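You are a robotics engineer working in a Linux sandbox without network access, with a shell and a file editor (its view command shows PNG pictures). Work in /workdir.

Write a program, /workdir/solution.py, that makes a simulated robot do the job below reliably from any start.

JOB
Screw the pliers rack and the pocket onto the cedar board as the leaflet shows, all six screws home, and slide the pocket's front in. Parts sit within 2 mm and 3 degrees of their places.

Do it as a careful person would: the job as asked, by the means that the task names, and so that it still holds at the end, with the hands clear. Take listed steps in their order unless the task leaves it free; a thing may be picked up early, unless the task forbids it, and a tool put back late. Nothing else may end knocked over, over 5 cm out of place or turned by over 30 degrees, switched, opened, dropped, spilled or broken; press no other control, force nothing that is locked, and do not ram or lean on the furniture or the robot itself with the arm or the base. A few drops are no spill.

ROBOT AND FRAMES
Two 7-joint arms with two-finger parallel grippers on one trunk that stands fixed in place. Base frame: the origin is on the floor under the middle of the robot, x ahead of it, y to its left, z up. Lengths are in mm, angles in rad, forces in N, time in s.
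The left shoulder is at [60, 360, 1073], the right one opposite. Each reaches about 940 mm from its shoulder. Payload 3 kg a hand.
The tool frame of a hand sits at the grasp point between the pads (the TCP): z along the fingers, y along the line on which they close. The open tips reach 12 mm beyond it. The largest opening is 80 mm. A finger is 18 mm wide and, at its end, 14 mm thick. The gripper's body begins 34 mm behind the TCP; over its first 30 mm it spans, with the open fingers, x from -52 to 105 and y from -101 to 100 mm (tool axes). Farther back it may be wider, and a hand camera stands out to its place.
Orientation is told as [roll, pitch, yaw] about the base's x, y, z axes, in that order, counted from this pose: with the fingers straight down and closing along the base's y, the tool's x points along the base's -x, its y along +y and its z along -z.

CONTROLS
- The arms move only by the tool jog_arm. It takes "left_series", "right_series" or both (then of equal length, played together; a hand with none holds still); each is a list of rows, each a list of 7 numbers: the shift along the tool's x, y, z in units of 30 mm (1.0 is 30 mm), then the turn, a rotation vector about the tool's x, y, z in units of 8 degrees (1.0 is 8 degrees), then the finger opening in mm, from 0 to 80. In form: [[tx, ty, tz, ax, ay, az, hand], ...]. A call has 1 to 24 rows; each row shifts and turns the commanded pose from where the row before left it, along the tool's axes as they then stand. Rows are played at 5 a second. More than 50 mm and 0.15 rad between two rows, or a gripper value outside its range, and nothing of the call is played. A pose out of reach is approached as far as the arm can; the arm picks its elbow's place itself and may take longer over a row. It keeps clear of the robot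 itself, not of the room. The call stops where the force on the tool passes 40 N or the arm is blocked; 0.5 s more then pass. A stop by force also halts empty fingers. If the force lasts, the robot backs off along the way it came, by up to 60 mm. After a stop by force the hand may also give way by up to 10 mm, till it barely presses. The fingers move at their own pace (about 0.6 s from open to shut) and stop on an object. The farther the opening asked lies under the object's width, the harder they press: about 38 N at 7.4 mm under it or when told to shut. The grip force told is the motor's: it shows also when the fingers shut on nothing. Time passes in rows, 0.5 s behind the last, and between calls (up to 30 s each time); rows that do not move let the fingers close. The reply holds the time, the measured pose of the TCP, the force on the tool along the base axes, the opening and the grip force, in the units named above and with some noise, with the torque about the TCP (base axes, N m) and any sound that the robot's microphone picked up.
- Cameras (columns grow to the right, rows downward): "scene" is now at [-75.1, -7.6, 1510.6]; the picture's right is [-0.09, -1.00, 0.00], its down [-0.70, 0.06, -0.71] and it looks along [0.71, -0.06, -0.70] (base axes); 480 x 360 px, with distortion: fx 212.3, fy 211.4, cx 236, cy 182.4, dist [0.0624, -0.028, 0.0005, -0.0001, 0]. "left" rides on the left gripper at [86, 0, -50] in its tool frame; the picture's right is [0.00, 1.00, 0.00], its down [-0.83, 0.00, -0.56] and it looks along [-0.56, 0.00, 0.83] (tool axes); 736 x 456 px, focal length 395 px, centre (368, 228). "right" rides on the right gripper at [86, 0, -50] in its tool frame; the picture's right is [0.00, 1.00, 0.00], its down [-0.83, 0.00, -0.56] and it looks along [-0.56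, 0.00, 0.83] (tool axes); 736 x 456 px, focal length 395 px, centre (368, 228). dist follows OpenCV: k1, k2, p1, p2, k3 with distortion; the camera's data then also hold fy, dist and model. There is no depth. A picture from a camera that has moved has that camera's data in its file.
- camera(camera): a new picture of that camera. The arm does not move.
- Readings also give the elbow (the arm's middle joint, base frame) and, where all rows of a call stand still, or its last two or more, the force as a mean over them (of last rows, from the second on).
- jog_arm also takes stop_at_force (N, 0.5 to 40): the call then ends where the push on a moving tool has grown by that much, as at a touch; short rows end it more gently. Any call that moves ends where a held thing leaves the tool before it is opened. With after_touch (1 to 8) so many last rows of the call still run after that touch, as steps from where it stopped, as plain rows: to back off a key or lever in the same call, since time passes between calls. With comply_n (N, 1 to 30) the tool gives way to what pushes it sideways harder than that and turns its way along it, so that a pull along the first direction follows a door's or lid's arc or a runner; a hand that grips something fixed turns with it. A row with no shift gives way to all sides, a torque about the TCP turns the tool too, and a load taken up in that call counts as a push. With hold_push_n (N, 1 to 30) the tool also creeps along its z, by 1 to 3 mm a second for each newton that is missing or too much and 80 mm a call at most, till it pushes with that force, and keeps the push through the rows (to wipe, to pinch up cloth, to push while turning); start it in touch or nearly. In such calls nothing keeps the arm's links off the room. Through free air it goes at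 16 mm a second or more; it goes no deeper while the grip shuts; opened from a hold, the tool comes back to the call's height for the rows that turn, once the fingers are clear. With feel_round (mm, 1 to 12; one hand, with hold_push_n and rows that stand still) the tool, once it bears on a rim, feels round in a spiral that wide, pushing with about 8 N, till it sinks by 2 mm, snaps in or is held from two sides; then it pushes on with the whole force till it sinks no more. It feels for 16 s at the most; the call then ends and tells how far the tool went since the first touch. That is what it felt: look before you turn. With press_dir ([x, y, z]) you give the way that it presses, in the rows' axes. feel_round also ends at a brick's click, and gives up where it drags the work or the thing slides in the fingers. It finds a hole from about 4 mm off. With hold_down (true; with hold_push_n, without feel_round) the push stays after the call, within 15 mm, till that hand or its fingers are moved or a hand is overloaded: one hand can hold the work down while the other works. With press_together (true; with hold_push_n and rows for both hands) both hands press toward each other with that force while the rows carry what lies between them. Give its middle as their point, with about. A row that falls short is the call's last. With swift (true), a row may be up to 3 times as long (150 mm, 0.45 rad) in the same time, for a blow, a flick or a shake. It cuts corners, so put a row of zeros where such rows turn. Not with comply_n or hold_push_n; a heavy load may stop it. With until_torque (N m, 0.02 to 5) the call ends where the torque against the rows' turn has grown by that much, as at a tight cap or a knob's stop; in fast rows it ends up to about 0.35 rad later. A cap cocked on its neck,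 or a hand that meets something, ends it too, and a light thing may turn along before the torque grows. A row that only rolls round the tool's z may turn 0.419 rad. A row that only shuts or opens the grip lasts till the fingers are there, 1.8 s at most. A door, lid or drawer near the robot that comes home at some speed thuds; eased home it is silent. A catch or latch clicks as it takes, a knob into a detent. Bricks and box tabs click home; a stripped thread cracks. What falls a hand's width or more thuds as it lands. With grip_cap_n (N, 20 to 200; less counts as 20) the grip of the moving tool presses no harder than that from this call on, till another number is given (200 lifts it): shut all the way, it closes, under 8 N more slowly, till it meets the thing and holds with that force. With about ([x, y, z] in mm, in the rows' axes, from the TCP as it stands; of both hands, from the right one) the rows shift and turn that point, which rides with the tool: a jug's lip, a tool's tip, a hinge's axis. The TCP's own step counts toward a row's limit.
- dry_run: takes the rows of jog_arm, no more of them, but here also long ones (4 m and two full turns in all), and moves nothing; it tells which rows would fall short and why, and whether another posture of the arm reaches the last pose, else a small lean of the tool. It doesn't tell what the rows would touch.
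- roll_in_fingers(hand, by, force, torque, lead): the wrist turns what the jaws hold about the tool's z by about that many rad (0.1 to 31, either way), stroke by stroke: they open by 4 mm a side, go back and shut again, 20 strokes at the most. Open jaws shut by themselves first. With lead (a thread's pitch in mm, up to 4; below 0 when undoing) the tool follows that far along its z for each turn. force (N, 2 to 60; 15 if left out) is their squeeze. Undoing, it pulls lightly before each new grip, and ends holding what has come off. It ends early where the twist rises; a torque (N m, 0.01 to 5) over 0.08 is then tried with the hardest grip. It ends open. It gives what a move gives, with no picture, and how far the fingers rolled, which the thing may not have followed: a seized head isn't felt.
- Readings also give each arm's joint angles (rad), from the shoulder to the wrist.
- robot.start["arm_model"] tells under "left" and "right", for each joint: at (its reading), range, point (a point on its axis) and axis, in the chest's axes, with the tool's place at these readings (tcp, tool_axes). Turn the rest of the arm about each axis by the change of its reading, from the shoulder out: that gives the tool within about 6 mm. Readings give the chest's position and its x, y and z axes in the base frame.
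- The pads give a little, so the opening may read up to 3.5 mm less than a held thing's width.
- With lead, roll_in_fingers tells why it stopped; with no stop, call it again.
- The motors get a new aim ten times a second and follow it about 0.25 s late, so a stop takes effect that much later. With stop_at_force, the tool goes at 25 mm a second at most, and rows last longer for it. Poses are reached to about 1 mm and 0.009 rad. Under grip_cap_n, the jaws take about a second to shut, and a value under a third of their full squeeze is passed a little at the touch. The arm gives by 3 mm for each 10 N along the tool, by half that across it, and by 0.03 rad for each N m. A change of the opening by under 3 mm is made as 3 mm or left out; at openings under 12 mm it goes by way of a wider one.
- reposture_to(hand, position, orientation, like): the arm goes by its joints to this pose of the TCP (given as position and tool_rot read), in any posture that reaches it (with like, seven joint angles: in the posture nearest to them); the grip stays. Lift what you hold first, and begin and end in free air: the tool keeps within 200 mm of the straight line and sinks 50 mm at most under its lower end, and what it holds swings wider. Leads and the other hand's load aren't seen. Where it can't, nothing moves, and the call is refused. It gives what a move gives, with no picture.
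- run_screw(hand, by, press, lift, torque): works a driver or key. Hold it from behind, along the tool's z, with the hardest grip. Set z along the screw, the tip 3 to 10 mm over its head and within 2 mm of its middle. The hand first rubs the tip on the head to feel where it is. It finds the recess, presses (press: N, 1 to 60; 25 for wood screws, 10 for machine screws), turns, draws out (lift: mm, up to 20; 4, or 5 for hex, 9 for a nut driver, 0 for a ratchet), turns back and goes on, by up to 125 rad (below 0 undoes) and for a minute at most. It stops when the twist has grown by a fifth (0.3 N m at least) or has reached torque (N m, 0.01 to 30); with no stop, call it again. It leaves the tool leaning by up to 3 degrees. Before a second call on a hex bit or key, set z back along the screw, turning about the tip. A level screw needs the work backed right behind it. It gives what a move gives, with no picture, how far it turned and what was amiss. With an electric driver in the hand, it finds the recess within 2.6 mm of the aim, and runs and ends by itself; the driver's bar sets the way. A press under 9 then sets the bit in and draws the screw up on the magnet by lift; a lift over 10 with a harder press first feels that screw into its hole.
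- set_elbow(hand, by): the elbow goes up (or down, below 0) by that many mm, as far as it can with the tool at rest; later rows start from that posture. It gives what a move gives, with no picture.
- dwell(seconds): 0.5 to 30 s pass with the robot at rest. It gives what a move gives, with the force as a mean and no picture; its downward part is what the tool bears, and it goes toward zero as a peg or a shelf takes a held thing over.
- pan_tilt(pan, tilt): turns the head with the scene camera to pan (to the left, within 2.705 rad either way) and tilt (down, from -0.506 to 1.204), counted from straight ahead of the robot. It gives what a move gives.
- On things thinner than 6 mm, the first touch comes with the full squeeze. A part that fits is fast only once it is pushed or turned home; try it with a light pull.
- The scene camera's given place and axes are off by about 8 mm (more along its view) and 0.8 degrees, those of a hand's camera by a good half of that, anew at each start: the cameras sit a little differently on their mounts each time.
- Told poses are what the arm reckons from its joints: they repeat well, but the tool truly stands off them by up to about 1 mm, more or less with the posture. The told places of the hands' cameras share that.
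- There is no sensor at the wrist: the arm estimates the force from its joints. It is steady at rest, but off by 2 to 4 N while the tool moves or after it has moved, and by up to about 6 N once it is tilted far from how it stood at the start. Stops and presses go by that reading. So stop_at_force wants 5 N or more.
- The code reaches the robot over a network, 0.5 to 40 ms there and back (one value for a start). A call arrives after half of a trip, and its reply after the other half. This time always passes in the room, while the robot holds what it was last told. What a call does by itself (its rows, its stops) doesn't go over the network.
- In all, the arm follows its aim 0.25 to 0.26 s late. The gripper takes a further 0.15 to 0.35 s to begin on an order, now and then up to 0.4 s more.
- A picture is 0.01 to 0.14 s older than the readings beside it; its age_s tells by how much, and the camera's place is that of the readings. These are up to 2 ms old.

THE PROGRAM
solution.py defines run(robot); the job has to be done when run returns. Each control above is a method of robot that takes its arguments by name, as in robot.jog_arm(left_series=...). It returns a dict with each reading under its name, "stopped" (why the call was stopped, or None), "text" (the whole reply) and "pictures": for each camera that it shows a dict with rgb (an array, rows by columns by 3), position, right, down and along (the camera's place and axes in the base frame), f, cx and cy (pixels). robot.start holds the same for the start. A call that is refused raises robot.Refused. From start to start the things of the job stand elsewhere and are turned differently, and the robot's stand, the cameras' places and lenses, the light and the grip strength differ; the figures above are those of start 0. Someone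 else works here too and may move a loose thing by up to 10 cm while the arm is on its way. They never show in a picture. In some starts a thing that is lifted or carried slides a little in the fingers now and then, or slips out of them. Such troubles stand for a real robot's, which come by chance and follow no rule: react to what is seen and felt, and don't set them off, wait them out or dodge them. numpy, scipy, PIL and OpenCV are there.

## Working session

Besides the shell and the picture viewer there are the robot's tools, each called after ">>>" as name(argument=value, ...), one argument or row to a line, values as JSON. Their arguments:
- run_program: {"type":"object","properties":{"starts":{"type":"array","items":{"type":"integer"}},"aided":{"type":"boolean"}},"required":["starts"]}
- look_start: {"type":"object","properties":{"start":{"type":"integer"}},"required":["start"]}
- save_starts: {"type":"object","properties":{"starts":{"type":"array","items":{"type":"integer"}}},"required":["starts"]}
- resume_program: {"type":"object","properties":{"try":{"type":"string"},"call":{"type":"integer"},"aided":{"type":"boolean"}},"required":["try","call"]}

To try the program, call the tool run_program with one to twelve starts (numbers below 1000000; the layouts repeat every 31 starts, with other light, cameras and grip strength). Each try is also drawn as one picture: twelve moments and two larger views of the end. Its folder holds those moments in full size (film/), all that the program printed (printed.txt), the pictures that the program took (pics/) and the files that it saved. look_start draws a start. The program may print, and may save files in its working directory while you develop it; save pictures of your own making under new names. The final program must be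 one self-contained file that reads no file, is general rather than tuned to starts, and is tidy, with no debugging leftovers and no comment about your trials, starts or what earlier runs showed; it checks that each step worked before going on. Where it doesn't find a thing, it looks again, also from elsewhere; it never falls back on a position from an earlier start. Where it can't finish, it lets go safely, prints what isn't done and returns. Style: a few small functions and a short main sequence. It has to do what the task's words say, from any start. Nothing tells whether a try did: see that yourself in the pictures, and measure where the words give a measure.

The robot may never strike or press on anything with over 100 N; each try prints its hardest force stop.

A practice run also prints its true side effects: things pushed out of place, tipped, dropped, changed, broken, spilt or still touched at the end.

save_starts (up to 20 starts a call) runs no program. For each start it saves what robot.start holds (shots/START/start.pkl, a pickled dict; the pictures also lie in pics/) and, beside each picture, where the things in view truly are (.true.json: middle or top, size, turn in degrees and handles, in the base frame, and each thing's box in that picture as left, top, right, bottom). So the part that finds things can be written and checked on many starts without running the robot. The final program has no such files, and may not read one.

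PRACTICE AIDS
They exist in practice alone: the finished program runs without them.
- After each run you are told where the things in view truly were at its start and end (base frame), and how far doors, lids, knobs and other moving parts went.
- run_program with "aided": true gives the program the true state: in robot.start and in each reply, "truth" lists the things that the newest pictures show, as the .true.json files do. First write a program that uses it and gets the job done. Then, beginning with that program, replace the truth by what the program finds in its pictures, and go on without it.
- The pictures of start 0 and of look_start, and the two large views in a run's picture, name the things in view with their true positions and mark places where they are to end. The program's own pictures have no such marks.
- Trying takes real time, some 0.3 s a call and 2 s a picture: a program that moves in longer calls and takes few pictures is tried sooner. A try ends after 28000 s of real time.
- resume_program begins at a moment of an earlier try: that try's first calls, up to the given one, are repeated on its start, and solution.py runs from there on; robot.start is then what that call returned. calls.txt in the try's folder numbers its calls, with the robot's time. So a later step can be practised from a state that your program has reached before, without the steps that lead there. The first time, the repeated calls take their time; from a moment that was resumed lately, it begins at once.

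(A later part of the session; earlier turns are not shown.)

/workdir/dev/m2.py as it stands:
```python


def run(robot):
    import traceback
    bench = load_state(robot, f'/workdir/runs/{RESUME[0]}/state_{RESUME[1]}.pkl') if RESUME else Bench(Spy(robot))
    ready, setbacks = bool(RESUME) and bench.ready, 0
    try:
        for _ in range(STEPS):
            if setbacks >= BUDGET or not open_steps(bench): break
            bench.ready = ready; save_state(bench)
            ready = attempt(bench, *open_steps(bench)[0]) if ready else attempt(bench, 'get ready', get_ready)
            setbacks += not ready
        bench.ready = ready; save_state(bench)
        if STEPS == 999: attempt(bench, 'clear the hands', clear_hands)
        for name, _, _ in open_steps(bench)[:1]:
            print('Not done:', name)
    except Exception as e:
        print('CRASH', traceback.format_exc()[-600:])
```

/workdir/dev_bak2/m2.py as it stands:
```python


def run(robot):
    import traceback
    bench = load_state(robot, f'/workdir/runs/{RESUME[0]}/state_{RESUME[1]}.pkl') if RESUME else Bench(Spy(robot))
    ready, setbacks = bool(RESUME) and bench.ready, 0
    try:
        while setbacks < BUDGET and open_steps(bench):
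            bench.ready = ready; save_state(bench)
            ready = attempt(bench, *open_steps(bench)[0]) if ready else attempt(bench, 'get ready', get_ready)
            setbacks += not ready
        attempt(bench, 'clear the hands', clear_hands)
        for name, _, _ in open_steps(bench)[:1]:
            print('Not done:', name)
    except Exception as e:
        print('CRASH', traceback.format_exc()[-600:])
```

```bash
cd /workdir/dev; wc -l p*.py m2.py dbg.py; cat p1.py p2.py
```

```text
  456 p1.py
  269 p1_old.py
  120 p2.py
  131 p3.py
  266 p4.py
  354 p5.py
   15 picks.py
   24 picks2.py
   18 m2.py
   49 dbg.py
 1702 total
"""Builds the holder board of the leaflet: pliers rack, pocket and the pocket's front.

Poses are 4x4 matrices in the base frame (mm, rad). A part's frame lies in the middle of its
underside with x along its length; the board's x runs from the rack to the pocket.
"""
import itertools

import cv2
import numpy as np
from numpy.linalg import inv, norm
from scipy.optimize import least_squares
from scipy.spatial import ConvexHull
from scipy.spatial.transform import Rotation

TABLE = 740.0
DRIVER_GRIP = 196.0
QUARTER = np.pi / 2
UP = np.array([0.0, 0.0, 1.0])
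DOWN = np.diag([-1.0, 1.0, -1.0, 1.0])


class Setback(Exception):
    """A step has not worked."""


def require(condition, complaint):
    if not condition:
        raise Setback(complaint)


# ---------------------------------------------------------------- poses

def frame(x=0.0, y=0.0, z=0.0, yaw=0.0, pitch=0.0, roll=0.0):
    pose = np.eye(4)
    pose[:3, :3] = Rotation.from_euler('xyz', [roll, pitch, yaw]).as_matrix()
    pose[:3, 3] = x, y, z
    return pose


def hand_at(point, yaw=0.0, tilt=0.0):
    """Tool pose with the fingers down, turned by yaw and leaning forward by tilt."""
    return frame(*point, yaw, -tilt) @ DOWN


def apply(pose, points):
    return np.asarray(points, float) @ pose[:3, :3].T + pose[:3, 3]


def raised(pose, height):
    return frame(z=height) @ pose


def yaw_of(pose):
    return np.arctan2(-pose[0, 1], pose[1, 1])


def wrap(angle):
    return (angle + np.pi) % (2 * np.pi) - np.pi


def apart(a, b):
    """Distance and angle between two poses."""
    return norm(a[:3, 3] - b[:3, 3]), Rotation.from_matrix(a[:3, :3].T @ b[:3, :3]).magnitude()


# ---------------------------------------------------------------- shapes of the things

def box(length, width, top, x=0.0, y=0.0, bottom=0.0):
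    return np.array([[x - length / 2, y - width / 2, bottom], [x + length / 2, y + width / 2, top]])


def corners(solid):
    return np.array(list(itertools.product(*solid.T)))


def outline(solid):
    return [(a, b) for a, b in itertools.combinations(corners(solid), 2) if (a != b).sum() == 1]


def circle(x, z, radius):
    points = [(x + radius * np.cos(a), radius * np.sin(a), z) for a in np.linspace(0, 2 * np.pi, 17)]
    return list(zip(points, points[1:]))


class Shape:
    """A thing's edges as points with directions, the boxes it fills, and the tint of its upper face."""

    def __init__(self, name, solids, lines, tint=None, spacing=3.0, face=None, mark=None):
        self.name, self.solids, self.tint, self.mark = name, solids, tint, mark
        self.bounds = np.array([np.min(solids, axis=(0, 1)), np.max(solids, axis=(0, 1))])
        self.size, self.pivot = self.bounds[1] - self.bounds[0], self.bounds.mean(0)
        self.face = self.bounds[1, 2] if face is None else face
        points, directions = [], []
        for a, b in np.array(lines, float):
            count = max(1, int(norm(b - a) / spacing))
            points += [a + (b - a) * (i + 0.5) / count for i in range(count)]
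            directions += [(b - a) / norm(b - a)] * count
        self.points, self.directions = np.array(points), np.array(directions)


def plain_shape(name, solid, tint, holes=()):
    rims = [line for x in holes for line in circle(x, solid[1, 2], 4.2)]
    return Shape(name, [solid], outline(solid) + rims, tint, mark=Shape(name, [solid], rims) if holes else None)


def board_shape():
    recesses = [box(33, 73, 19, x, bottom=16) for x in (-145, -5)]
    recesses += [box(27, 57, 19, x, bottom=16) for x in (66, 146)]
    solids = [box(360, 140, 16)]
    for low, high in recesses:
        x, width = (low[0] + high[0]) / 2, high[0] - low[0]
        solids += [box(width + 8, 4, 19, x, y) for y in (low[1] - 2, high[1] + 2)]
        solids += [box(4, 2 * high[1], 19, side) for side in (low[0] - 2, high[0] + 2)]
    solids += [box(360, 30, 19, y=y) for y in (-55, 55)] + [box(16, 140, 19, x) for x in (-172, 172)]
    lines = [line for solid in [box(360, 140, 19)] + recesses for line in outline(solid)]
    return Shape('board', solids, lines, REDWOOD, spacing=4.0)


def block_shape():
    """The groove runs along the side toward -y."""
    body, groove = box(56, 26, 20), box(56, 6.3, 15.8, y=-9.85, bottom=9.2)
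    solids = [box(56, 26, 9.2), box(56, 26, 20, bottom=15.8), box(56, 19.7, 20, y=3.15)]
    notch = [(a, b) for a, b in outline(groove) if a[1] > -12 or a[2] == b[2]]
    lips = Shape('groove', [body], [((-24, -13, z), (24, -13, z)) for z in (9.2, 15.8)])
    return Shape('grooved block', solids, outline(body) + notch + circle(0, 20, 4.2), REDWOOD, 2.0, mark=lips)


def front_shape():
    plate, lip = box(56, 65, 5, x=-5), box(10, 65, 20, x=28)
    return Shape('pocket front', [plate, lip], outline(plate) + outline(lip), PALE, face=5)


def driver_shape():
    """The electric driver from its tip up: the outline that the holding hand sees, the red bar toward -x."""
    lines = [((-16.5, y, 120), (-16.5, y, 214)) for y in (-20.65, 20.65)] + [((-19.05, -14, 112.85), (-19.05, 14, 112.85))]
    lines += [((-29.75, y, 106), (-20, y, 106)) for y in (-4, 4)] + [((-29.75, -2.5, 96.55), (-29.75, 2.5, 96.55))] * 7
    driver = Shape('driver', [box(37, 37, 220, bottom=114), box(14, 8, 106, x=-22, bottom=98)], lines, spacing=2.0)
    driver.pivot = np.array([0, 0, 210])
    return driver


# Tints against the table's colour, as logarithms: red over green, green over blue, and red alone.
REDWOOD, WALNUT, PALE, TAN = (0.53, 0.27, 0.75), (0.57, 0.04, 0.15), (0.23, -0.04, 0.85), (0.39, 0.15, 0.65)
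STEEL = (0.26, -0.09, 0.3)

BOARD, BLOCK, FRONT, DRIVER = board_shape(), block_shape(), front_shape(), driver_shape()
SPACER = plain_shape('spacer', box(72, 32, 20), WALNUT, holes=[20])
BAR = plain_shape('pliers bar', box(186, 24, 14), PALE, holes=[-70, 70])
STAND = plain_shape('screw stand', box(90, 60, 28), TAN)
HOLDER = plain_shape('tool block', box(190, 70, 70), TAN, holes=[-42, 42])
PILOTS = np.array([[-145, 20, 16], [-5, 20, 16], [66, 0, 16], [146, 0, 16]], float)
NOWHERE = frame(-5000)


class Thing:
    """A thing of the job. It rides on its carrier (the board, a hand) if it has one."""

    def __init__(self, shape, pose=NOWHERE):
        self.shape, self.screwed = shape, []
        self.lose()
        self.put(pose)

    def put(self, pose, carrier=None):
        self.carrier, self.local = carrier, pose if carrier is None else inv(carrier.pose) @ pose

    def lose(self):
        """Forgets where it is and which way round it lies."""
        self.put(NOWHERE)
        self.known = self.shape not in (SPACER, BLOCK)

    @property
    def pose(self):
        return self.local if self.carrier is None else self.carrier.pose @ self.local

    @property
    def middle(self):
        return apply(self.pose, self.shape.bounds.mean(0))

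    @property
    def points(self):
        return apply(self.pose, self.shape.points)

    def distance(self, points):
        """How far these points lie outside its footprint (below 0 inside)."""
        low, high = self.shape.bounds[:, :2]
        local = apply(inv(self.pose), points)[..., :2]
        beyond = np.maximum(low - local, local - high)
        return norm(beyond.clip(0), axis=-1) + beyond.max(-1).clip(None, 0)

    def gap(self, other):
        return min(self.distance(other.points).min(), other.distance(self.points).min())


# ---------------------------------------------------------------- pictures

def nominal_mount():
    mount, lean = np.eye(4), np.arctan2(0.5613, 0.8277)
    mount[:3] = [[0, -np.cos(lean), -np.sin(lean), 86], [1, 0, 0, 0], [0, -np.sin(lean), np.cos(lean), -50]]
    return mount


def told_tool(picture):
    """The tool pose that goes with the camera place told in a picture."""
    camera = frame(*picture['position'])
    camera[:3, :3] = Rotation.from_matrix(np.column_stack([picture[k] for k in ('right', 'down', 'along')])).as_matrix()
    return camera @ inv(nominal_mount())


def table_colour(picture):
    """The colour of the green table top in a picture that shows much of it."""
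    rgb = cv2.blur(np.asarray(picture['rgb'], np.float32), (5, 5)) + 6
    redness = np.log(rgb[..., 0] / rgb[..., 1])
    return np.median(rgb[redness < np.percentile(redness, 10) + 0.06], axis=0)


class View:
    """A picture of a hand's camera. The fingers and the known things hide parts of it."""

    def __init__(self, picture, arm, things):
        self.arm, self.tool, self.things, self.focal = arm, arm.pose, things, picture['f']
        self.centre = np.array([picture['cx'], picture['cy']]) - 0.5
        self.image = cv2.GaussianBlur(np.asarray(picture['rgb'], np.float32), (0, 0), 0.7)
        self.fingers = [box(24, 34, 14, y=side * (arm.opening / 2 + 15), bottom=-40) for side in (-1, 1)]

    @property
    def camera(self):
        return self.tool @ self.arm.mount

    def project(self, points):
        local = apply(inv(self.camera), points)
        return self.centre + self.focal * local[..., :2] / np.maximum(local[..., 2:], 1.0)

    def on_plane(self, pixels, height):
        """The points at that height which these pixels show."""
        flat = (np.asarray(pixels, float) - self.centre) / self.focal
        rays = np.concatenate([flat, np.ones_like(flat[..., :1])], -1) @ self.camera[:3, :3].T
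        return self.camera[:3, 3] + rays * (height - self.camera[2, 3]) / np.minimum(rays[..., 2:], -0.05)

    def sample(self, pixels):
        pixels = pixels.astype(np.float32)
        return cv2.remap(self.image, pixels[..., 0], pixels[..., 1], cv2.INTER_LINEAR, borderMode=cv2.BORDER_REPLICATE)

    def likeness(self, points, tint):
        """How well the colours at a grid of points agree with a tint (0 to 1)."""
        rgb = self.sample(self.project(points))
        logs = np.log((rgb + 6) / self.arm.table_colour)
        misfit = np.dstack([-np.diff(logs), logs[..., 0]]) - tint
        overexposed = (rgb[..., [0, 1, 0]] > 240) & (misfit < 0)
        return np.exp(-((misfit / np.where(overexposed, 3, 1) / [0.14, 0.18, 0.6]) ** 2).sum(-1))

    def pieces(self, thing):
        """The thing and what is mounted on it: their poses in its frame and their shapes."""
        return [(np.eye(4), thing.shape)] + [(part.local, part.shape) for part in self.things if part.carrier is thing]

    def shows(self, points, thing=None, place=None):
        """Which points lie in the picture with nothing in front of them, with that thing taken to be at place."""
        pixels = self.project(points)
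        seen = np.all((pixels > 4) & (pixels < np.array(self.image.shape[1::-1]) - 5), axis=-1)
        others = [(other.pose, other.shape.solids) for other in self.things
                  if thing is None or thing not in (other, other.carrier)]
        own = [(place @ local, shape.solids) for local, shape in self.pieces(thing)] if thing else []
        for pose, solids in [(self.tool, self.fingers), *others, *own]:
            eye = apply(inv(pose), self.camera[:3, 3])
            rays = apply(inv(pose), points) - eye + 1e-9
            for low, high in solids:
                a, b = (low + 0.2 - eye) / rays, (high - 0.2 - eye) / rays
                seen &= np.minimum(a, b).max(-1).clip(0) > np.minimum(np.maximum(a, b).min(-1), 1)
        return seen


def grid(pose, half, step):
    """Points of the plane z = 0 of pose, in rows along its x."""
    x, y = np.meshgrid(*[step * np.arange(-(h // step), h // step + 1) for h in np.broadcast_to(half, 2)], indexing='ij')
    return apply(pose, np.dstack([x, y, 0 * x]))


def edge_profiles(view, thing, pose, free, reach, mark=None):
    """For each visible edge point: the contrast along its normal, and how a change of pose shifts it."""
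    shape, pieces = thing.shape, [(np.eye(4), mark)] if mark else view.pieces(thing)
    points = np.vstack([apply(local, piece.points) for local, piece in pieces])
    directions = np.vstack([piece.directions @ local[:3, :3].T for local, piece in pieces])
    seen = view.shows(apply(pose, points), thing, pose)
    require(seen.sum() >= 10, f'the {shape.name} is not in view')
    points = points[seen]
    pixels = view.project(apply(pose, points))
    along = view.project(apply(pose, points + 0.5 * directions[seen])) - pixels
    normals = along[:, ::-1] * [-1, 1] / (norm(along, axis=1, keepdims=True) + 1e-9)
    units = {name: 1.0 if name in 'xyz' else 2 / shape.size.max() for name in free}
    pivot = frame(*shape.pivot)

    def changed(change):
        return pose @ pivot @ frame(**{n: c * units[n] for n, c in zip(free, change)}) @ inv(pivot)

    shifts = np.stack([((view.project(apply(changed(0.1 * e), points)) - pixels) * normals).sum(1) / 0.1
                       for e in np.eye(len(free))], axis=1)
    span = int(2 * min(np.abs(shifts).sum(1).max() * reach, 150)) + 10
    line = pixels[:, None] + normals[:, None] * (np.arange(-span, span + 1) / 2)[:, None]
    colour = sum(view.sample(line + side * normals[:, None, ::-1] * [-1, 1]) for side in (-1, 0, 1)) / 3
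    slope = norm(colour[:, 2:] - colour[:, :-2], axis=2)
    return slope / (norm(colour[:, span], axis=1, keepdims=True) + 60), shifts, changed


def search_pose(view, thing, pose, free, reach):
    """The pose, within reach (mm), at which the most edges of the thing meet contrast."""
    contrast, shifts, changed = edge_profiles(view, thing, pose, free, reach)
    count = int(np.clip(reach * np.abs(shifts).max() / 1.5, 3, 12))
    width = max(1.0, reach * np.abs(shifts).max() / count)
    merit = cv2.dilate(contrast / (contrast + 0.04), np.ones((1, 2 * int(width / 1.5) + 1)))
    merit = cv2.GaussianBlur(merit, (0, 1), width)
    changes = np.array(list(itertools.product(np.linspace(-reach, reach, 2 * count + 1), repeat=len(free))), np.float32)
    some = np.arange(0, len(shifts), 1 + len(shifts) // 220)
    columns = (2 * changes @ shifts[some].T.astype(np.float32) + merit.shape[1] / 2).astype(np.int32)
    return changed(changes[merit[some, columns.clip(0, merit.shape[1] - 1)].sum(1).argmax()])


def refine_pose(view, thing, pose, free, window):
    """One least-squares step onto the nearest edges; also gives the share of edge points that met one."""
    contrast, shifts, changed = edge_profiles(view, thing, pose, free, 0)
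    offsets = (np.arange(contrast.shape[1]) - contrast.shape[1] // 2) / 2
    left, mid, right = contrast[:, :-2], contrast[:, 1:-1], contrast[:, 2:]
    peaks = (mid >= left) & (mid > right) & (np.abs(offsets[1:-1]) <= window)
    best = (mid * peaks / (1 + (offsets[1:-1] / window) ** 2)).argmax(1)
    left, mid, right, peaks = (a[np.arange(len(best)), best] for a in (left, mid, right, peaks))
    gaps = offsets[1:-1][best] + peaks * (right - left) / 4 / (2 * mid - left - right + 1e-9)
    trust, change = peaks * mid / (mid + 0.04), np.zeros(len(free))
    for _ in range(6):
        weights = trust / (1 + ((gaps - shifts @ change) / (window / 3)) ** 2)
        change = np.linalg.solve((shifts.T * weights) @ shifts + 0.3 * np.eye(len(free)), shifts.T @ (weights * gaps))
    return changed(change), np.mean(peaks & (mid > 0.018) & (np.abs(gaps - shifts @ change) < 1.0))


FLAT = ('x', 'y', 'yaw')
ANYHOW = ('x', 'y', 'z', 'yaw', 'pitch', 'roll')


def fit(view, thing, reach=4.0, free=FLAT, fine=None, start=None):
    """Lays the thing's edges onto the picture. Gives the pose and the match (0 to 1)."""
    pose = thing.pose if start is None else start
    try:
        while reach > 1.0:
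            pose = search_pose(view, thing, pose, free, reach)
            reach /= 3.5
        for window in (3.0, 2.0, 1.5):
            pose, match = refine_pose(view, thing, pose, fine or free, window)
    except Setback:
        return pose, 0.0
    return pose, match


def face_of(shape, pose):
    """A grid of points on the upper face of a thing at that pose."""
    return grid(pose @ frame(z=shape.face), 0.4 * shape.size[:2], shape.size[1] / 8)


def tint_match(view, thing, pose):
    """How well the visible upper face of the thing, at that pose, has its tint."""
    points = face_of(thing.shape, pose)
    seen = view.shows(points, thing, pose)
    return view.likeness(points, thing.shape.tint)[seen].mean() if seen.any() else 0.0


def confirm(view, thing, reach=6.0):
    """Corrects the thing's pose by the view; False if the view does not show it there."""
    if thing.shape is BOARD:
        pose, match = fit(view, thing, reach, fine=('z', *FLAT), start=raised(thing.pose, TABLE - thing.pose[2, 3]))
    else:
        pose, match = fit(view, thing, reach)
    tint = tint_match(view, thing, pose)
    log('confirm', thing.shape.name, desc(pose)[:4], np.round([*apart(pose, thing.pose), match, tint], 2))
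    if match < 0.45 or match + tint < 0.9:
        return False
    thing.put(pose, thing.carrier)
    return True


def expect(view, thing, reach=6.0):
    """As confirm, but a thing that is not there counts as lost."""
    if not confirm(view, thing, reach):
        thing.lose()
        raise Setback(f'the {thing.shape.name} is not where it was seen')


def mark_contrast(view, thing, pose):
    """How clearly the part's hole or groove shows where that pose would have it."""
    try:
        contrast = edge_profiles(view, thing, pose, FLAT, 0, thing.shape.mark)[0]
    except Setback:
        return 0.0
    middle = contrast.shape[1] // 2
    return contrast[:, middle - 3:middle + 4].max(1).mean()


def patches(view, shape, table):
    """Poses on the table at which a patch has the shape's tint and size, the best first."""
    step = max(2.5, shape.size[1] / 12)
    points = grid(frame(760, view.tool[1, 3], TABLE + shape.face), (260, 480), step)
    likeness = view.likeness(points, shape.tint) * view.shows(points) * (table.margin(points) > -20)
    spread = grid(np.eye(4), norm(shape.size[:2]) / 2 + 5 * step, step)
    yaws, scores = np.linspace(-np.pi, 0, 36, endpoint=False), []
    for yaw in yaws:
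        distance = Thing(shape, frame(yaw=yaw)).distance(spread) / step
        inside, around = (0.5 - distance).clip(0, 1), (distance > 1) & (distance < 4)
        scores.append(cv2.filter2D(likeness, -1, inside / inside.sum() - around / around.sum(),
                                   borderType=cv2.BORDER_CONSTANT))
    score, turn = np.max(scores, axis=0), np.argmax(scores, axis=0)
    peaks = np.argwhere((score > 0.25) & (score == cv2.dilate(score, np.ones((11, 11)))))
    return [(score[i, j], frame(*points[i, j, :2], TABLE, yaws[turn[i, j]]))
            for i, j in sorted(peaks, key=lambda peak: -score[tuple(peak)])[:4]]


def sightings(view, thing, table):
    """Poses at which the view shows such a thing on the table, each with its merit."""
    found = []
    for score, pose in patches(view, thing.shape, table):
        turns = range(4) if thing.shape is FRONT else (0, 2)
        pose, match = max((fit(view, thing, 10, start=pose @ frame(yaw=QUARTER * k)) for k in turns), key=lambda f: f[1])
        if match > 0.45 and score + match > 1.05 and tint_match(view, thing, pose) > 0.3:
            found.append((score + match, pose))
    return found


class Table:
    """The part of the table top that has been seen."""

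    def __init__(self):
        self.seen, self.edges = np.empty((0, 2)), None

    def extend(self, view):
        points = grid(frame(750, 0, TABLE), (350, 800), 8)
        green = (view.likeness(points, (0, 0, -0.1)) > 0.35) & view.shows(points)
        green = cv2.morphologyEx(green.astype(np.uint8), cv2.MORPH_OPEN, np.ones((4, 4)))
        _, labels, stats, _ = cv2.connectedComponentsWithStats(green)
        require(len(stats) > 1, 'the table is not in view')
        hull = ConvexHull(np.vstack([self.seen, points[labels == 1 + stats[1:, cv2.CC_STAT_AREA].argmax(), :2]]))
        self.seen, self.edges = hull.points[hull.vertices], hull.equations

    def margin(self, points):
        """How far these points lie inside its edges."""
        return -(np.asarray(points)[..., :2] @ self.edges[:, :2].T + self.edges[:, 2]).max(-1)


def pilot_pixel(view, guess):
    """Where the picture shows a pilot hole, a dark dot near that point; None if there is none."""
    points = grid(frame(*guess), 7, 0.2)
    if not view.shows(points[::70, ::70] + 4 * UP).all():
        return None
    red = view.sample(view.project(points))[..., 0]
    smooth = cv2.GaussianBlur(np.log(red + 10), (0, 0), 5)
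    xx, yy, xy = (cv2.Sobel(smooth, -1, *order)[14:-14, 14:-14] for order in ((2, 0), (0, 2), (1, 1)))
    hollow = (xx + yy) / 2 - np.hypot((xx - yy) / 2, xy)
    if hollow.max() < 0.006:
        return None
    i, j = np.unravel_index(hollow.argmax(), hollow.shape)
    patch, places = red[i:i + 29, j:j + 29], points[i:i + 29, j:j + 29]
    weights = (0.85 * np.median(patch) - patch).clip(1e-6) * (norm(places - places[14, 14], axis=-1) < 2.8)
    return view.project(np.average(places.reshape(-1, 3), axis=0, weights=weights.ravel()))


# ---------------------------------------------------------------- arms

class Arm:
    """An arm with its gripper and hand camera."""

    def __init__(self, robot, side):
        self.robot, self.side, self.sign = robot, side, 1 if side == 'left' else -1
        self.shoulder = np.array([60.0, 360.0 * self.sign, 1073.0])
        self.rest = hand_at((560, 450 * self.sign, 1080))
        self.grip, self.mount, self.calibrated = 80.0, nominal_mount(), False
        self.note(robot.start)
        picture = robot.start['pictures'][side]
        self.camera_shift = frame(*(self.pose - told_tool(picture))[:3, 3])
        self.table_colour = table_colour(picture)

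    def note(self, reply):
        roll, pitch, yaw = reply[f'{self.side}_tool_rot']
        self.pose = frame(*reply[f'{self.side}_position'], yaw, pitch, roll) @ DOWN
        self.opening, self.squeeze, self.torque = (reply[f'{self.side}_{key}'] for key in ('opening', 'finger_force', 'torque'))
        return reply

    @property
    def height(self):
        return self.pose[2, 3]

    def holds(self, thing):
        return self.squeeze > 10 and abs(self.opening - thing.width + 0.5) < 3.5

    def bearing(self, point):
        return np.arctan2(*(point[:2] - self.shoulder[:2])[::-1])

    def twist(self, pose):
        """The hand's yaw against the arm's direction, as the wrist has to wind it."""
        middle = -0.79 * self.sign
        return middle + wrap(yaw_of(pose) - self.bearing(pose[:3, 3]) - middle)

    def slack(self, pose):
        """How far (mm) the pose lies within the arm's reach."""
        wrist = apply(pose, [0, 0, -207]) - self.shoulder
        wound = abs(self.twist(pose) + 0.79 * self.sign)
        return min(715 - np.hypot(norm(wrist[:2]) - 88, wrist[2]), 200 * (2.7 - wound))

    def way(self, start, goal, count):
        """Poses from start to goal, the wrist turning the way round that it can."""
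        ends = [[*pose[:3, 3], self.twist(pose) + self.bearing(pose[:3, 3]),
                 *Rotation.from_matrix((pose @ DOWN)[:3, :3]).as_euler('xyz')[1::-1]] for pose in (start, goal)]
        return [frame(*numbers) @ DOWN for numbers in np.linspace(*ends, count + 1)[1:]]

    def steps(self, start, goal, pace):
        angle = sum(apart(a, b)[1] for a, b in itertools.pairwise([start, *self.way(start, goal, 4)]))
        return 1 + int(max(apart(start, goal)[0] / pace, angle / min(0.13, pace / 100)))

    def rows(self, poses):
        changes = [inv(a) @ b for a, b in itertools.pairwise([self.pose, *poses])]
        return [[*(change[:3, 3] / 30).tolist(), *(Rotation.from_matrix(change[:3, :3]).as_rotvec(True) / 8).tolist(),
                 float(self.grip)] for change in changes]

    def jog(self, rows, **options):
        """Plays rows; gives why they were stopped, if they were."""
        for first in range(0, len(rows), 24):
            reply = self.note(self.robot.jog_arm(**{f'{self.side}_series': rows[first:first + 24]}, **options))
            if reply['stopped']:
                return reply['stopped']
        return None

    def probe(self, *goals, pace=40.0, **options):
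        """Goes through these poses, pace mm a row, and comes to rest; gives why it was stopped, if it was."""
        poses = [self.pose]
        for goal in goals:
            poses += self.way(poses[-1], goal, self.steps(poses[-1], goal, pace))
        return self.jog(self.rows(poses[1:] + poses[-1:]), **options)

    def move(self, *goals, **options):
        require(not self.probe(*goals, **options), f'the {self.side} hand has met something')

    def travel(self, goal, height):
        """Goes to a pose at no less than that height on the way."""
        over = [raised(pose, max(0, height - pose[2, 3])) for pose in (self.pose, goal)]
        self.move(*over, goal)
        if apart(self.pose, goal)[0] > 3:
            self.move(goal)
        require(apart(self.pose, goal)[0] < 6, f'the {self.side} hand does not get to its place')

    def settle(self, goal, points, within):
        """Comes to a pose until these points (tool frame) lie that near their places, seen from above."""
        aim = goal
        for _ in range(8):
            self.move(raised(aim, 4), aim, pace=12 if aim is goal else 4)
            misses = apply(goal, points) - apply(self.pose, points)
            log('   settle', misses.mean(0).round(2), np.ptp(misses[:, :2], axis=0).max().round(2))
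            if norm(misses[:, :2], axis=1).max() < within:
                break
            askew = np.ptp(misses[:, :2], axis=0).max() > 1.5 * within
            aim = self.way(goal, self.pose, 3)[0] if askew else frame(*0.7 * misses.mean(0)) @ self.pose
            within += 0.03

        self.grip = opening
        self.jog(self.rows([self.pose] * (3 + int(abs(opening - self.opening) / 25))))

    def press(self, force, rows=3, **options):
        """Pushes straight down with that force."""
        down = (-self.pose[2, :3]).tolist()
        return self.jog(self.rows([self.pose] * rows), hold_push_n=force, press_dir=down, **options)

    def look(self, things):
        picture = self.robot.camera(camera=self.side)['pictures'][self.side]
        self.pose = self.camera_shift @ told_tool(picture)
        return View(picture, self, things)

    def sight(self, target, distance, yaw, tilt=0.0):
        """A pose in reach from which the camera looks at target."""
        for more, lean in itertools.product((0, 50, 100, 200), np.arange(tilt, tilt + 0.5, 0.05)):
            pose = hand_at((0, 0, 0), yaw, lean)
            pose[:3, 3] = target - apply(pose @ self.mount, [0, 0, distance + more])
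            if self.slack(pose) > 8 and pose[2, 3] > TABLE + 75:
                return pose
        raise Setback(f'the {self.side} camera cannot be brought to look there')
```

```bash
cd /workdir/dev; cat p3.py p4.py
```

```text
# ---------------------------------------------------------------- finding the things

PARTS = [BAR, FRONT, SPACER, SPACER, BLOCK, BLOCK]
OUTLOOKS = [(500, 220, 1100), (540, 340, 1060), (560, 140, 1080), (420, 260, 1140)]


class Bench:
    """The robot's two arms and what is known of the table and the things on it."""

    def __init__(self, robot):
        self.robot, self.table, self.outlooks = robot, Table(), itertools.cycle(OUTLOOKS)
        self.arms = self.left, self.right = Arm(robot, 'left'), Arm(robot, 'right')
        self.things = [Thing(shape) for shape in (BOARD, HOLDER, STAND, *PARTS)]
        self.board, self.holder, self.stand = self.things[:3]

    def all(self, shape):
        return [thing for thing in self.things if thing.shape is shape]

    def loose(self):
        return [thing for thing in self.things if thing.shape in PARTS and thing.carrier is None]

    def held(self, arm):
        return next((thing for thing in self.things if thing.carrier is arm), None)

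    def use(self, arm):
        """Gets the other arm out of this one's way."""
        other = self.left if arm is self.right else self.right
        if apart(other.pose, other.rest)[0] > 10:
            other.travel(other.rest, other.height if other.height > TABLE + 260 else TABLE + 130)
        return arm

    def lost(self):
        return [thing for thing in self.things if thing.local is NOWHERE]

    def part_at(self, *places):
        """The part that is mounted at one of these places of the board, if there is one."""
        return next((part for part in self.things for place in places
                     if part.carrier is self.board and apart(part.local, place)[0] < 5), None)


def move_both(bench, ways, pace=40.0, **options):
    """Takes both hands through their poses in step."""
    poses = [[arm.pose] for arm in bench.arms]
    for goals in zip(*ways):
        count = max(arm.steps(way[-1], goal, pace) for arm, way, goal in zip(bench.arms, poses, goals))
        for arm, way, goal in zip(bench.arms, poses, goals):
            way += arm.way(way[-1], goal, count)
    series = {f'{arm.side}_series': arm.rows(way[1:] + way[-1:]) for arm, way in zip(bench.arms, poses)}
    for first in range(0, len(poses[0]), 24):
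        reply = bench.robot.jog_arm(**{name: rows[first:first + 24] for name, rows in series.items()}, **options)
        for arm in bench.arms:
            arm.note(reply)
        require(not reply['stopped'], f'the hands were stopped: {reply["stopped"]}')


def find_lost(bench, views):
    """Gives the lost things the places where these views show them."""
    for shape in dict.fromkeys(thing.shape for thing in bench.lost()):
        lost = [thing for thing in bench.lost() if thing.shape is shape]
        found = [sighting for view in views for sighting in sightings(view, lost[0], bench.table)]
        for _, pose in sorted(found, key=lambda sighting: -sighting[0]):
            if lost and all(Thing(shape, pose).gap(other) > -6 for other in bench.things if other.carrier is None):
                lost.pop().put(pose)
                log('found', shape.name, desc(pose)[:4], round(_, 2))


def survey(bench):
    """Checks the places of the known things and finds the others, from one outlook after another."""
    unchecked = [thing for thing in bench.things if thing.carrier is None and thing not in bench.lost()]
    for x, y, z in itertools.islice(bench.outlooks, len(OUTLOOKS)):
        move_both(bench, [[hand_at((x, y * arm.sign, z))] for arm in bench.arms])
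        views = [arm.look(bench.things) for arm in bench.arms]
        for view in views:
            bench.table.extend(view)
        for thing in list(unchecked):
            facing = [view for view in views if view.shows(face_of(thing.shape, thing.pose), thing, thing.pose).mean() > 0.65]
            if facing:
                unchecked.remove(thing)
                if not any(confirm(view, thing) for view in sorted(facing, key=lambda v: apart(v.tool, thing.pose))):
                    thing.lose()
        find_lost(bench, views)
        if not bench.lost():
            return
    raise Setback('not found: ' + ', '.join(thing.shape.name for thing in bench.lost()))


def calibrate(bench, arm):
    """Works out how the hand's camera sits on its mount, from several looks at the pilot holes."""
    board, arm.mount = bench.board, nominal_mount()
    bench.use(arm)
    target = apply(board.pose, [-55 if arm is bench.left else 50, 10, 16])
    ahead, dots = (arm.bearing(target) + yaw_of(board.pose) + QUARTER) / 2, []
    for turn, distance, tilt in [(0, 340, -0.3), (0.8, 270, 0), (0, 270, 0.25), (-0.8, 270, 0), (0, 210, -0.2)]:
        arm.travel(arm.sight(target, distance, ahead + turn, tilt), 0)
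        view = arm.look(bench.things)
        pose, match = fit(view, board, 14, fine=ANYHOW)
        pixels = [pilot_pixel(view, point) for point in apply(pose, PILOTS)] if match > 0.4 else []
        dots += [(view, hole, pixel) for hole, pixel in zip(PILOTS, pixels) if pixel is not None]
    require(len(dots) >= 10, 'the pilot holes of the board are not seen')
    start = board.pose

    def misses(numbers):
        arm.mount = nominal_mount() @ frame(*numbers[:3], *numbers[3:6] / 200)
        board.put(start @ frame(*numbers[6:9], numbers[9] / 200))
        seen = [(view.on_plane(pixel, board.pose[2, 3] + hole[2]) - apply(board.pose, hole))[:2]
                for view, hole, pixel in dots]
        return np.concatenate([*seen, 0.02 * numbers[:6], 0.2 * numbers[8:9]])

    result = least_squares(misses, least_squares(misses, np.zeros(10), loss='soft_l1').x, loss='cauchy', f_scale=0.25)
    log('calib', arm.side, len(dots), result.x.round(2), np.percentile(np.abs(result.fun[:-7]), [50, 90, 100]).round(2))
    require(np.percentile(np.abs(misses(result.x)), 80) < 0.5, f'the looks of the {arm.side} camera do not agree')
    board.put(raised(board.pose, TABLE - board.pose[2, 3]))
    arm.calibrated = True


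def inspect(bench, part):
    """Looks at a spacer or block from both sides to tell which way round it lies."""
    arm, views = bench.use(bench.left), []
    along = wrap(2 * (yaw_of(part.pose) - arm.bearing(part.middle))) / 2 + arm.bearing(part.middle)
    for turn in (-0.7, 0.7) if part.shape is BLOCK else (0,):
        arm.travel(arm.sight(part.middle, 190, along + turn, 0.15 if turn else -0.2), TABLE + 90)
        views.append(arm.look(bench.things))
        expect(views[-1], part, 12)
    poses = [part.pose, part.pose @ frame(yaw=np.pi)]
    marks = [max(mark_contrast(view, part, pose) for view in views) for pose in poses]
    log('marks', part.shape.name, np.round(marks, 3))
    require(max(marks) > 1.5 * min(marks), f'it is not clear which way round a {part.shape.name} lies')
    part.put(poses[np.argmax(marks)])
    part.known = True


# ---------------------------------------------------------------- handling the parts

CARRY = TABLE + 95


def grips(shape, tilt):
    """Ways to hold a part: the tool's pose in the part's frame, and the width between the pads."""
    near = frame(-20 if tilt else 0, 0, 4 * tilt) @ hand_at((0, 0, 0), 0, tilt)
    if shape is FRONT:
        return [(frame(28, 0, 19.5, yaw) @ near, 10) for yaw in (QUARTER, -QUARTER)] + \
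               [(hand_at((28, 0, 18), yaw, tilt), 65) for yaw in (0, np.pi)]
    return [(frame(0, 0, min(18, shape.size[2] + 1), yaw) @ near, shape.size[1]) for yaw in (0, np.pi)]


def finger_room(bench, part, hand, width):
    """The free room beside the part where the fingers of that hand pose go."""
    pads = apply(hand, [(x, side * width / 2, 6) for x in (-10, 0, 10) for side in (-1, 1)])
    higher = [thing for thing in bench.things if thing is not part and thing.points[:, 2].max() > hand[2, 3] - 13.5]
    return min(thing.distance(pads).min() for thing in higher)


def choose_grip(bench, part, goals=None):
    """The handiest upright grip for taking the part to one of the goals; with none, a leaning one will do."""
    arm, options = bench.left, []
    for tilt in [0] if goals else np.arange(0, 0.56, 0.05):
        for (grip, width), goal in itertools.product(grips(part.shape, tilt), goals or [part.pose]):
            hands = [part.pose @ grip, goal @ grip]
            room = finger_room(bench, part, hands[0], width)
            if min(map(arm.slack, hands)) > 0 and room > 19:
                cost = 5 * tilt + sum(abs(arm.twist(hand)) for hand in hands) + (room < 24) + (width > 60)
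                options.append((cost, grip, width, goal))
    return min(options, key=lambda option: option[0])[1:] if options else None


def check_hold(bench, arm, view):
    """Measures whether and how the part has slid in the fingers."""
    part = bench.held(arm)
    require(arm.holds(part), f'the {part.shape.name} has slipped out of the fingers')
    still = fit(view, part, 0, ('y',) if part.width > 10 else ('x',))[1]
    pose, match = fit(view, part, 6, ('x', 'z', 'pitch') if part.width > 10 else ('y', 'z', 'roll'), ANYHOW)
    log('hold', part.shape.name, desc(inv(part.pose) @ pose), round(still, 2), round(match, 2))
    require(max(still, match) > 0.4, f'the {part.shape.name} is not seen in the fingers')
    if match > still + 0.1:
        part.put(pose, arm)


def grasp(bench, arm, part, grip, width):
    """Comes down on a part from just above, grips it and measures how it lies in the fingers."""
    hand = part.pose @ grip
    arm.settle(raised(hand, 25), [(20, 0, 0), (-20, 0, 0)], 0.8)
    arm.move(raised(hand, 6), pace=8)
    arm.move(hand, pace=2, stop_at_force=15)
    arm.set_grip(0)
    require(abs(arm.opening - width + 0.5) < 3, f'the fingers have not closed on the {part.shape.name}')
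    pose, match = fit(arm.look(bench.things), part, 2.5)
    log('grasp', desc(inv(part.pose) @ pose), desc(inv(arm.pose @ inv(grip)) @ pose), round(match, 2))
    part.put(pose if match > 0.5 else arm.pose @ inv(grip), arm)
    part.width = width


def pick(bench, arm, part, grip, width):
    """Takes a part after a last look at it, and lifts it."""
    arm.grip = min(80.0, width + 2 * np.clip(finger_room(bench, part, part.pose @ grip, width) - 18, 3.5, 12))
    arm.travel(raised(part.pose @ grip, 45), CARRY)
    expect(arm.look(bench.things), part, 8)
    grasp(bench, arm, part, grip, width)
    arm.move(raised(arm.pose, 40), pace=10)
    require(arm.holds(part), f'the {part.shape.name} has slipped out of the fingers')


def let_go(bench, arm, carrier=None):
    """Opens the fingers a little and lifts the hand off its part."""
    part = bench.held(arm)
    part.put(part.pose, carrier)
    arm.set_grip(min(80.0, part.width + 9))
    arm.move(raised(arm.pose, 50), pace=15)


def lower(bench, arm, goal):
    """Sets the held part down at goal with a light push; gives how far above it the part has stayed."""
    part = bench.held(arm)
    hand = goal @ inv(part.local)
    arm.move(raised(hand, 0.5), pace=2)
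    arm.press(7)
    return arm.height - hand[2, 3]


def free_spot(bench, arm, lane):
    """The nearest pose on the table where the held part lies clear of everything and is easy to take again."""
    part = bench.held(arm)
    others = [thing for thing in bench.things if thing.carrier is None] + list(lane)
    turns = (0, -0.8, -QUARTER) if part.shape is BAR else (0 if arm is bench.left else QUARTER,)
    spots = [frame(x, y, TABLE, turn + yaw_of(part.pose) - yaw_of(arm.pose))
             for x in range(540, 860, 20) for y in range(-100, 700, 20) for turn in turns]
    for room in (36, 26, 20):
        for spot in sorted(spots, key=lambda spot: apart(spot, part.pose)[0]):
            parked = Thing(part.shape, spot)
            if (bench.left.slack(hand_at(parked.middle)) > 2 * room - 32 and arm.slack(spot @ inv(part.local)) > 8
                    and bench.table.margin(parked.points).min() > room - 12
                    and all(parked.gap(other) > room for other in others)):
                return spot
    raise Setback(f'there is no free spot for the {part.shape.name}')


def put_down(bench, arm, lane=()):
    """Lays the held part on a free spot that is well within reach and off the board's lane."""
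    part, spot = bench.held(arm), free_spot(bench, bench.use(arm), lane)
    log('put down', part.shape.name, desc(spot))
    arm.travel(raised(spot @ inv(part.local), 40), CARRY)
    check_hold(bench, arm, arm.look(bench.things))
    arm.move(raised(spot @ inv(part.local), 6), pace=10)
    require(abs(lower(bench, arm, spot)) < 6, f'the {part.shape.name} has not come down on the table')
    let_go(bench, arm)
    part.put(spot)


def park(bench, part, lane=()):
    choice = choose_grip(bench, part)
    require(choice, f'the {part.shape.name} cannot be reached')
    pick(bench, bench.use(bench.left), part, *choice[:2])
    put_down(bench, bench.left, lane)


def offset(part, place):
    """How far the part's corners lie from that pose: sideways, and up or down."""
    points = corners(part.shape.bounds)
    gaps = apply(part.pose, points) - apply(place, points)
    return norm(gaps[:, :2], axis=1).max(), np.abs(gaps[:, 2]).max()


def fetch(bench, shape, goal):
    """Takes the handiest loose part of that shape. Gives it, its grip, and the turn by which it may differ from goal."""
    parts = [part for part in bench.loose() if part.shape is shape]
    for part in parts:
        if not part.known:
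            inspect(bench, part)
    goals = [goal, goal @ frame(yaw=np.pi)] if shape is BAR else [goal]
    part = min(parts, key=lambda part: round(abs(wrap(yaw_of(part.pose) - yaw_of(goal))) / np.pi) * 1000
               + norm(part.middle - goal[:3, 3]))
    if not choose_grip(bench, part, goals):
        park(bench, part)
    choice = choose_grip(bench, part, goals)
    require(choice, f'the {shape.name} cannot be taken to its place')
    pick(bench, bench.use(bench.left), part, *choice[:2])
    return part, choice[0], inv(goal) @ choice[2]


def seat(bench, part, place):
    """Sets the held part on its place and lets go; gives how far it is then seen to lie from it."""
    arm, board = bench.left, bench.board
    goal = board.pose @ place
    arm.settle(raised(goal @ inv(part.local), 6), apply(part.local, corners(part.shape.bounds)[::2]), 0.35)
    proud = lower(bench, arm, goal)
    log('proud', round(proud, 2), offset(part, goal))
    if proud > 1.8 and part.shape in (SPACER, BLOCK):
        arm.press(10, feel_round=2.5)
        log('felt', offset(part, goal))
    let_go(bench, arm)
    view = arm.look(bench.things)
    expect(view, board)
    pose, match = fit(view, part, 6, fine=ANYHOW, start=board.pose @ place)
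    require(match > 0.45, f'the {part.shape.name} is not seen on the board')
    part.put(pose)
    log('mounted', part.shape.name, desc(inv(board.pose @ place) @ pose), np.round([*offset(part, board.pose @ place), match], 2))
    return offset(part, board.pose @ place)


def mount(bench, shape, place):
    """Sets a part on its place, which is told in the board's frame, and corrects it till it sits there."""
    arm, board = bench.left, bench.board
    part, grip, turn = fetch(bench, shape, board.pose @ place)
    place = place @ turn
    arm.travel(frame(-10, 30, 40) @ board.pose @ place @ inv(part.local), CARRY + 15)
    view = arm.look(bench.things)
    check_hold(bench, arm, view)
    expect(view, board)
    for allowed in (0.9, 1.1, 1.3, 1.5):
        aside, above = seat(bench, part, place)
        if aside < (4 if shape is FRONT else allowed) and above < 1.7:
            part.put(board.pose @ place, board)
            return
        grasp(bench, arm, part, grip, part.width)
        arm.move(raised(arm.pose, 8), pace=4)
    raise Setback(f'the {shape.name} does not sit in its place')


# ---------------------------------------------------------------- bringing the board within reach

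DRIVER_TILT, TIP_CARRY = 0.3, TABLE + 103


def board_slack(bench, pose):
    """How well both hands reach all their work on a board at that pose."""
    block = hand_at(apply(pose, (146, 0, 34)), yaw_of(pose) + QUARTER)
    screw = apply(pose, (-145, 20, TIP_CARRY + DRIVER_GRIP - TABLE))
    entry = hand_at(apply(pose, (106, 100, 45)), yaw_of(pose) + np.pi)
    right = bench.right
    return min(bench.left.slack(block), right.slack(hand_at(screw, right.bearing(screw), DRIVER_TILT)), right.slack(entry))


def lane_of(start, goal, bend):
    """The board on its way to goal; bend makes it go more sideways first."""
    turn, shift = wrap(yaw_of(goal) - yaw_of(start)), goal[:3, 3] - start[:3, 3]
    shares = np.linspace(0, 1, 11)
    return [Thing(BOARD, frame(*start[:3, 3] + shift * [t - bend * t * (1 - t), t + bend * t * (1 - t), 0],
                               yaw_of(start) + t * turn)) for t in shares]


def in_the_way(thing, lane, room):
    gaps = [thing.gap(board) for board in lane]
    return gaps[-1] < room or min(gaps) < min(room, gaps[0] - 2)


def plan_lane(bench):
    """The board's way to where both hands reach it, past the stand and the tool block."""
    start, fixed = bench.board.pose, [bench.stand, bench.holder]
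    goals = [frame(x, y, TABLE, np.radians(yaw)) for x in range(640, 720, 10) for y in range(-10, 90, 10)
             for yaw in range(-102, -77, 4)]
    rated = [(min(board_slack(bench, goal), 18) - 0.03 * apart(start, goal)[0] - 5 * apart(start, goal)[1], goal)
             for goal in goals if board_slack(bench, goal) > 2
             and bench.table.margin(apply(goal, corners(BOARD.bounds))).min() > 0]
    for (_, goal), bend in itertools.product(sorted(rated, key=lambda rating: -rating[0]), (0, 0.5, 1)):
        lane = lane_of(start, goal, bend)
        if not any(in_the_way(thing, lane, 16) for thing in fixed):
            return lane
    raise Setback('there is no room for the board within reach of both hands')


def drag(bench, lane):
    """Draws the board along the lane with a fingertip of each hand pressed on it."""
    for tilt in np.arange(0, 0.5, 0.05):
        touches = [hand_at((x, -54, 31), QUARTER, tilt) for x in (-150, 112)]
        if all(arm.slack(raised(lane[0].pose @ touch, 20)) > 4 for arm, touch in zip(bench.arms, touches)):
            break
    for arm in bench.arms:
        arm.grip = 0.0
    for height, pace in [(150, 40), (20, 25), (2, 5)]:
        move_both(bench, [[raised(lane[0].pose @ touch, height)] for touch in touches], pace)
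    move_both(bench, [[arm.pose] * 3 for arm in bench.arms], hold_push_n=10)
    board, pressed = bench.board, [inv(lane[0].pose) @ arm.pose for arm in bench.arms]
    move_both(bench, [[step.pose @ touch for step in lane[1:]] for touch in pressed], 15, hold_push_n=10)
    board.put(lane[-1].pose)
    move_both(bench, [[raised(arm.pose, 120)] for arm in bench.arms])


def see_board(bench):
    arm, board = bench.use(bench.left), bench.board
    arm.travel(arm.sight(board.middle, 330, yaw_of(board.pose) + QUARTER), CARRY + 40)
    expect(arm.look(bench.things), board, 16)


def bring_board(bench):
    """Clears a lane and draws the board to where both hands reach all of it."""
    board = bench.board
    lane = plan_lane(bench)
    log('lane', desc(lane[0].pose), desc(lane[-1].pose), board_slack(bench, lane[-1].pose))
    for part in sorted(bench.loose(), key=lambda part: part.middle[0]):
        if in_the_way(part, lane, 26):
            park(bench, part, lane)
    see_board(bench)
    require(apart(board.pose, lane[0].pose)[0] < 8, 'the board has been moved')
    drag(bench, lane)
    see_board(bench)
    require(board_slack(bench, board.pose) > 0, 'the board has not come within reach')
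```

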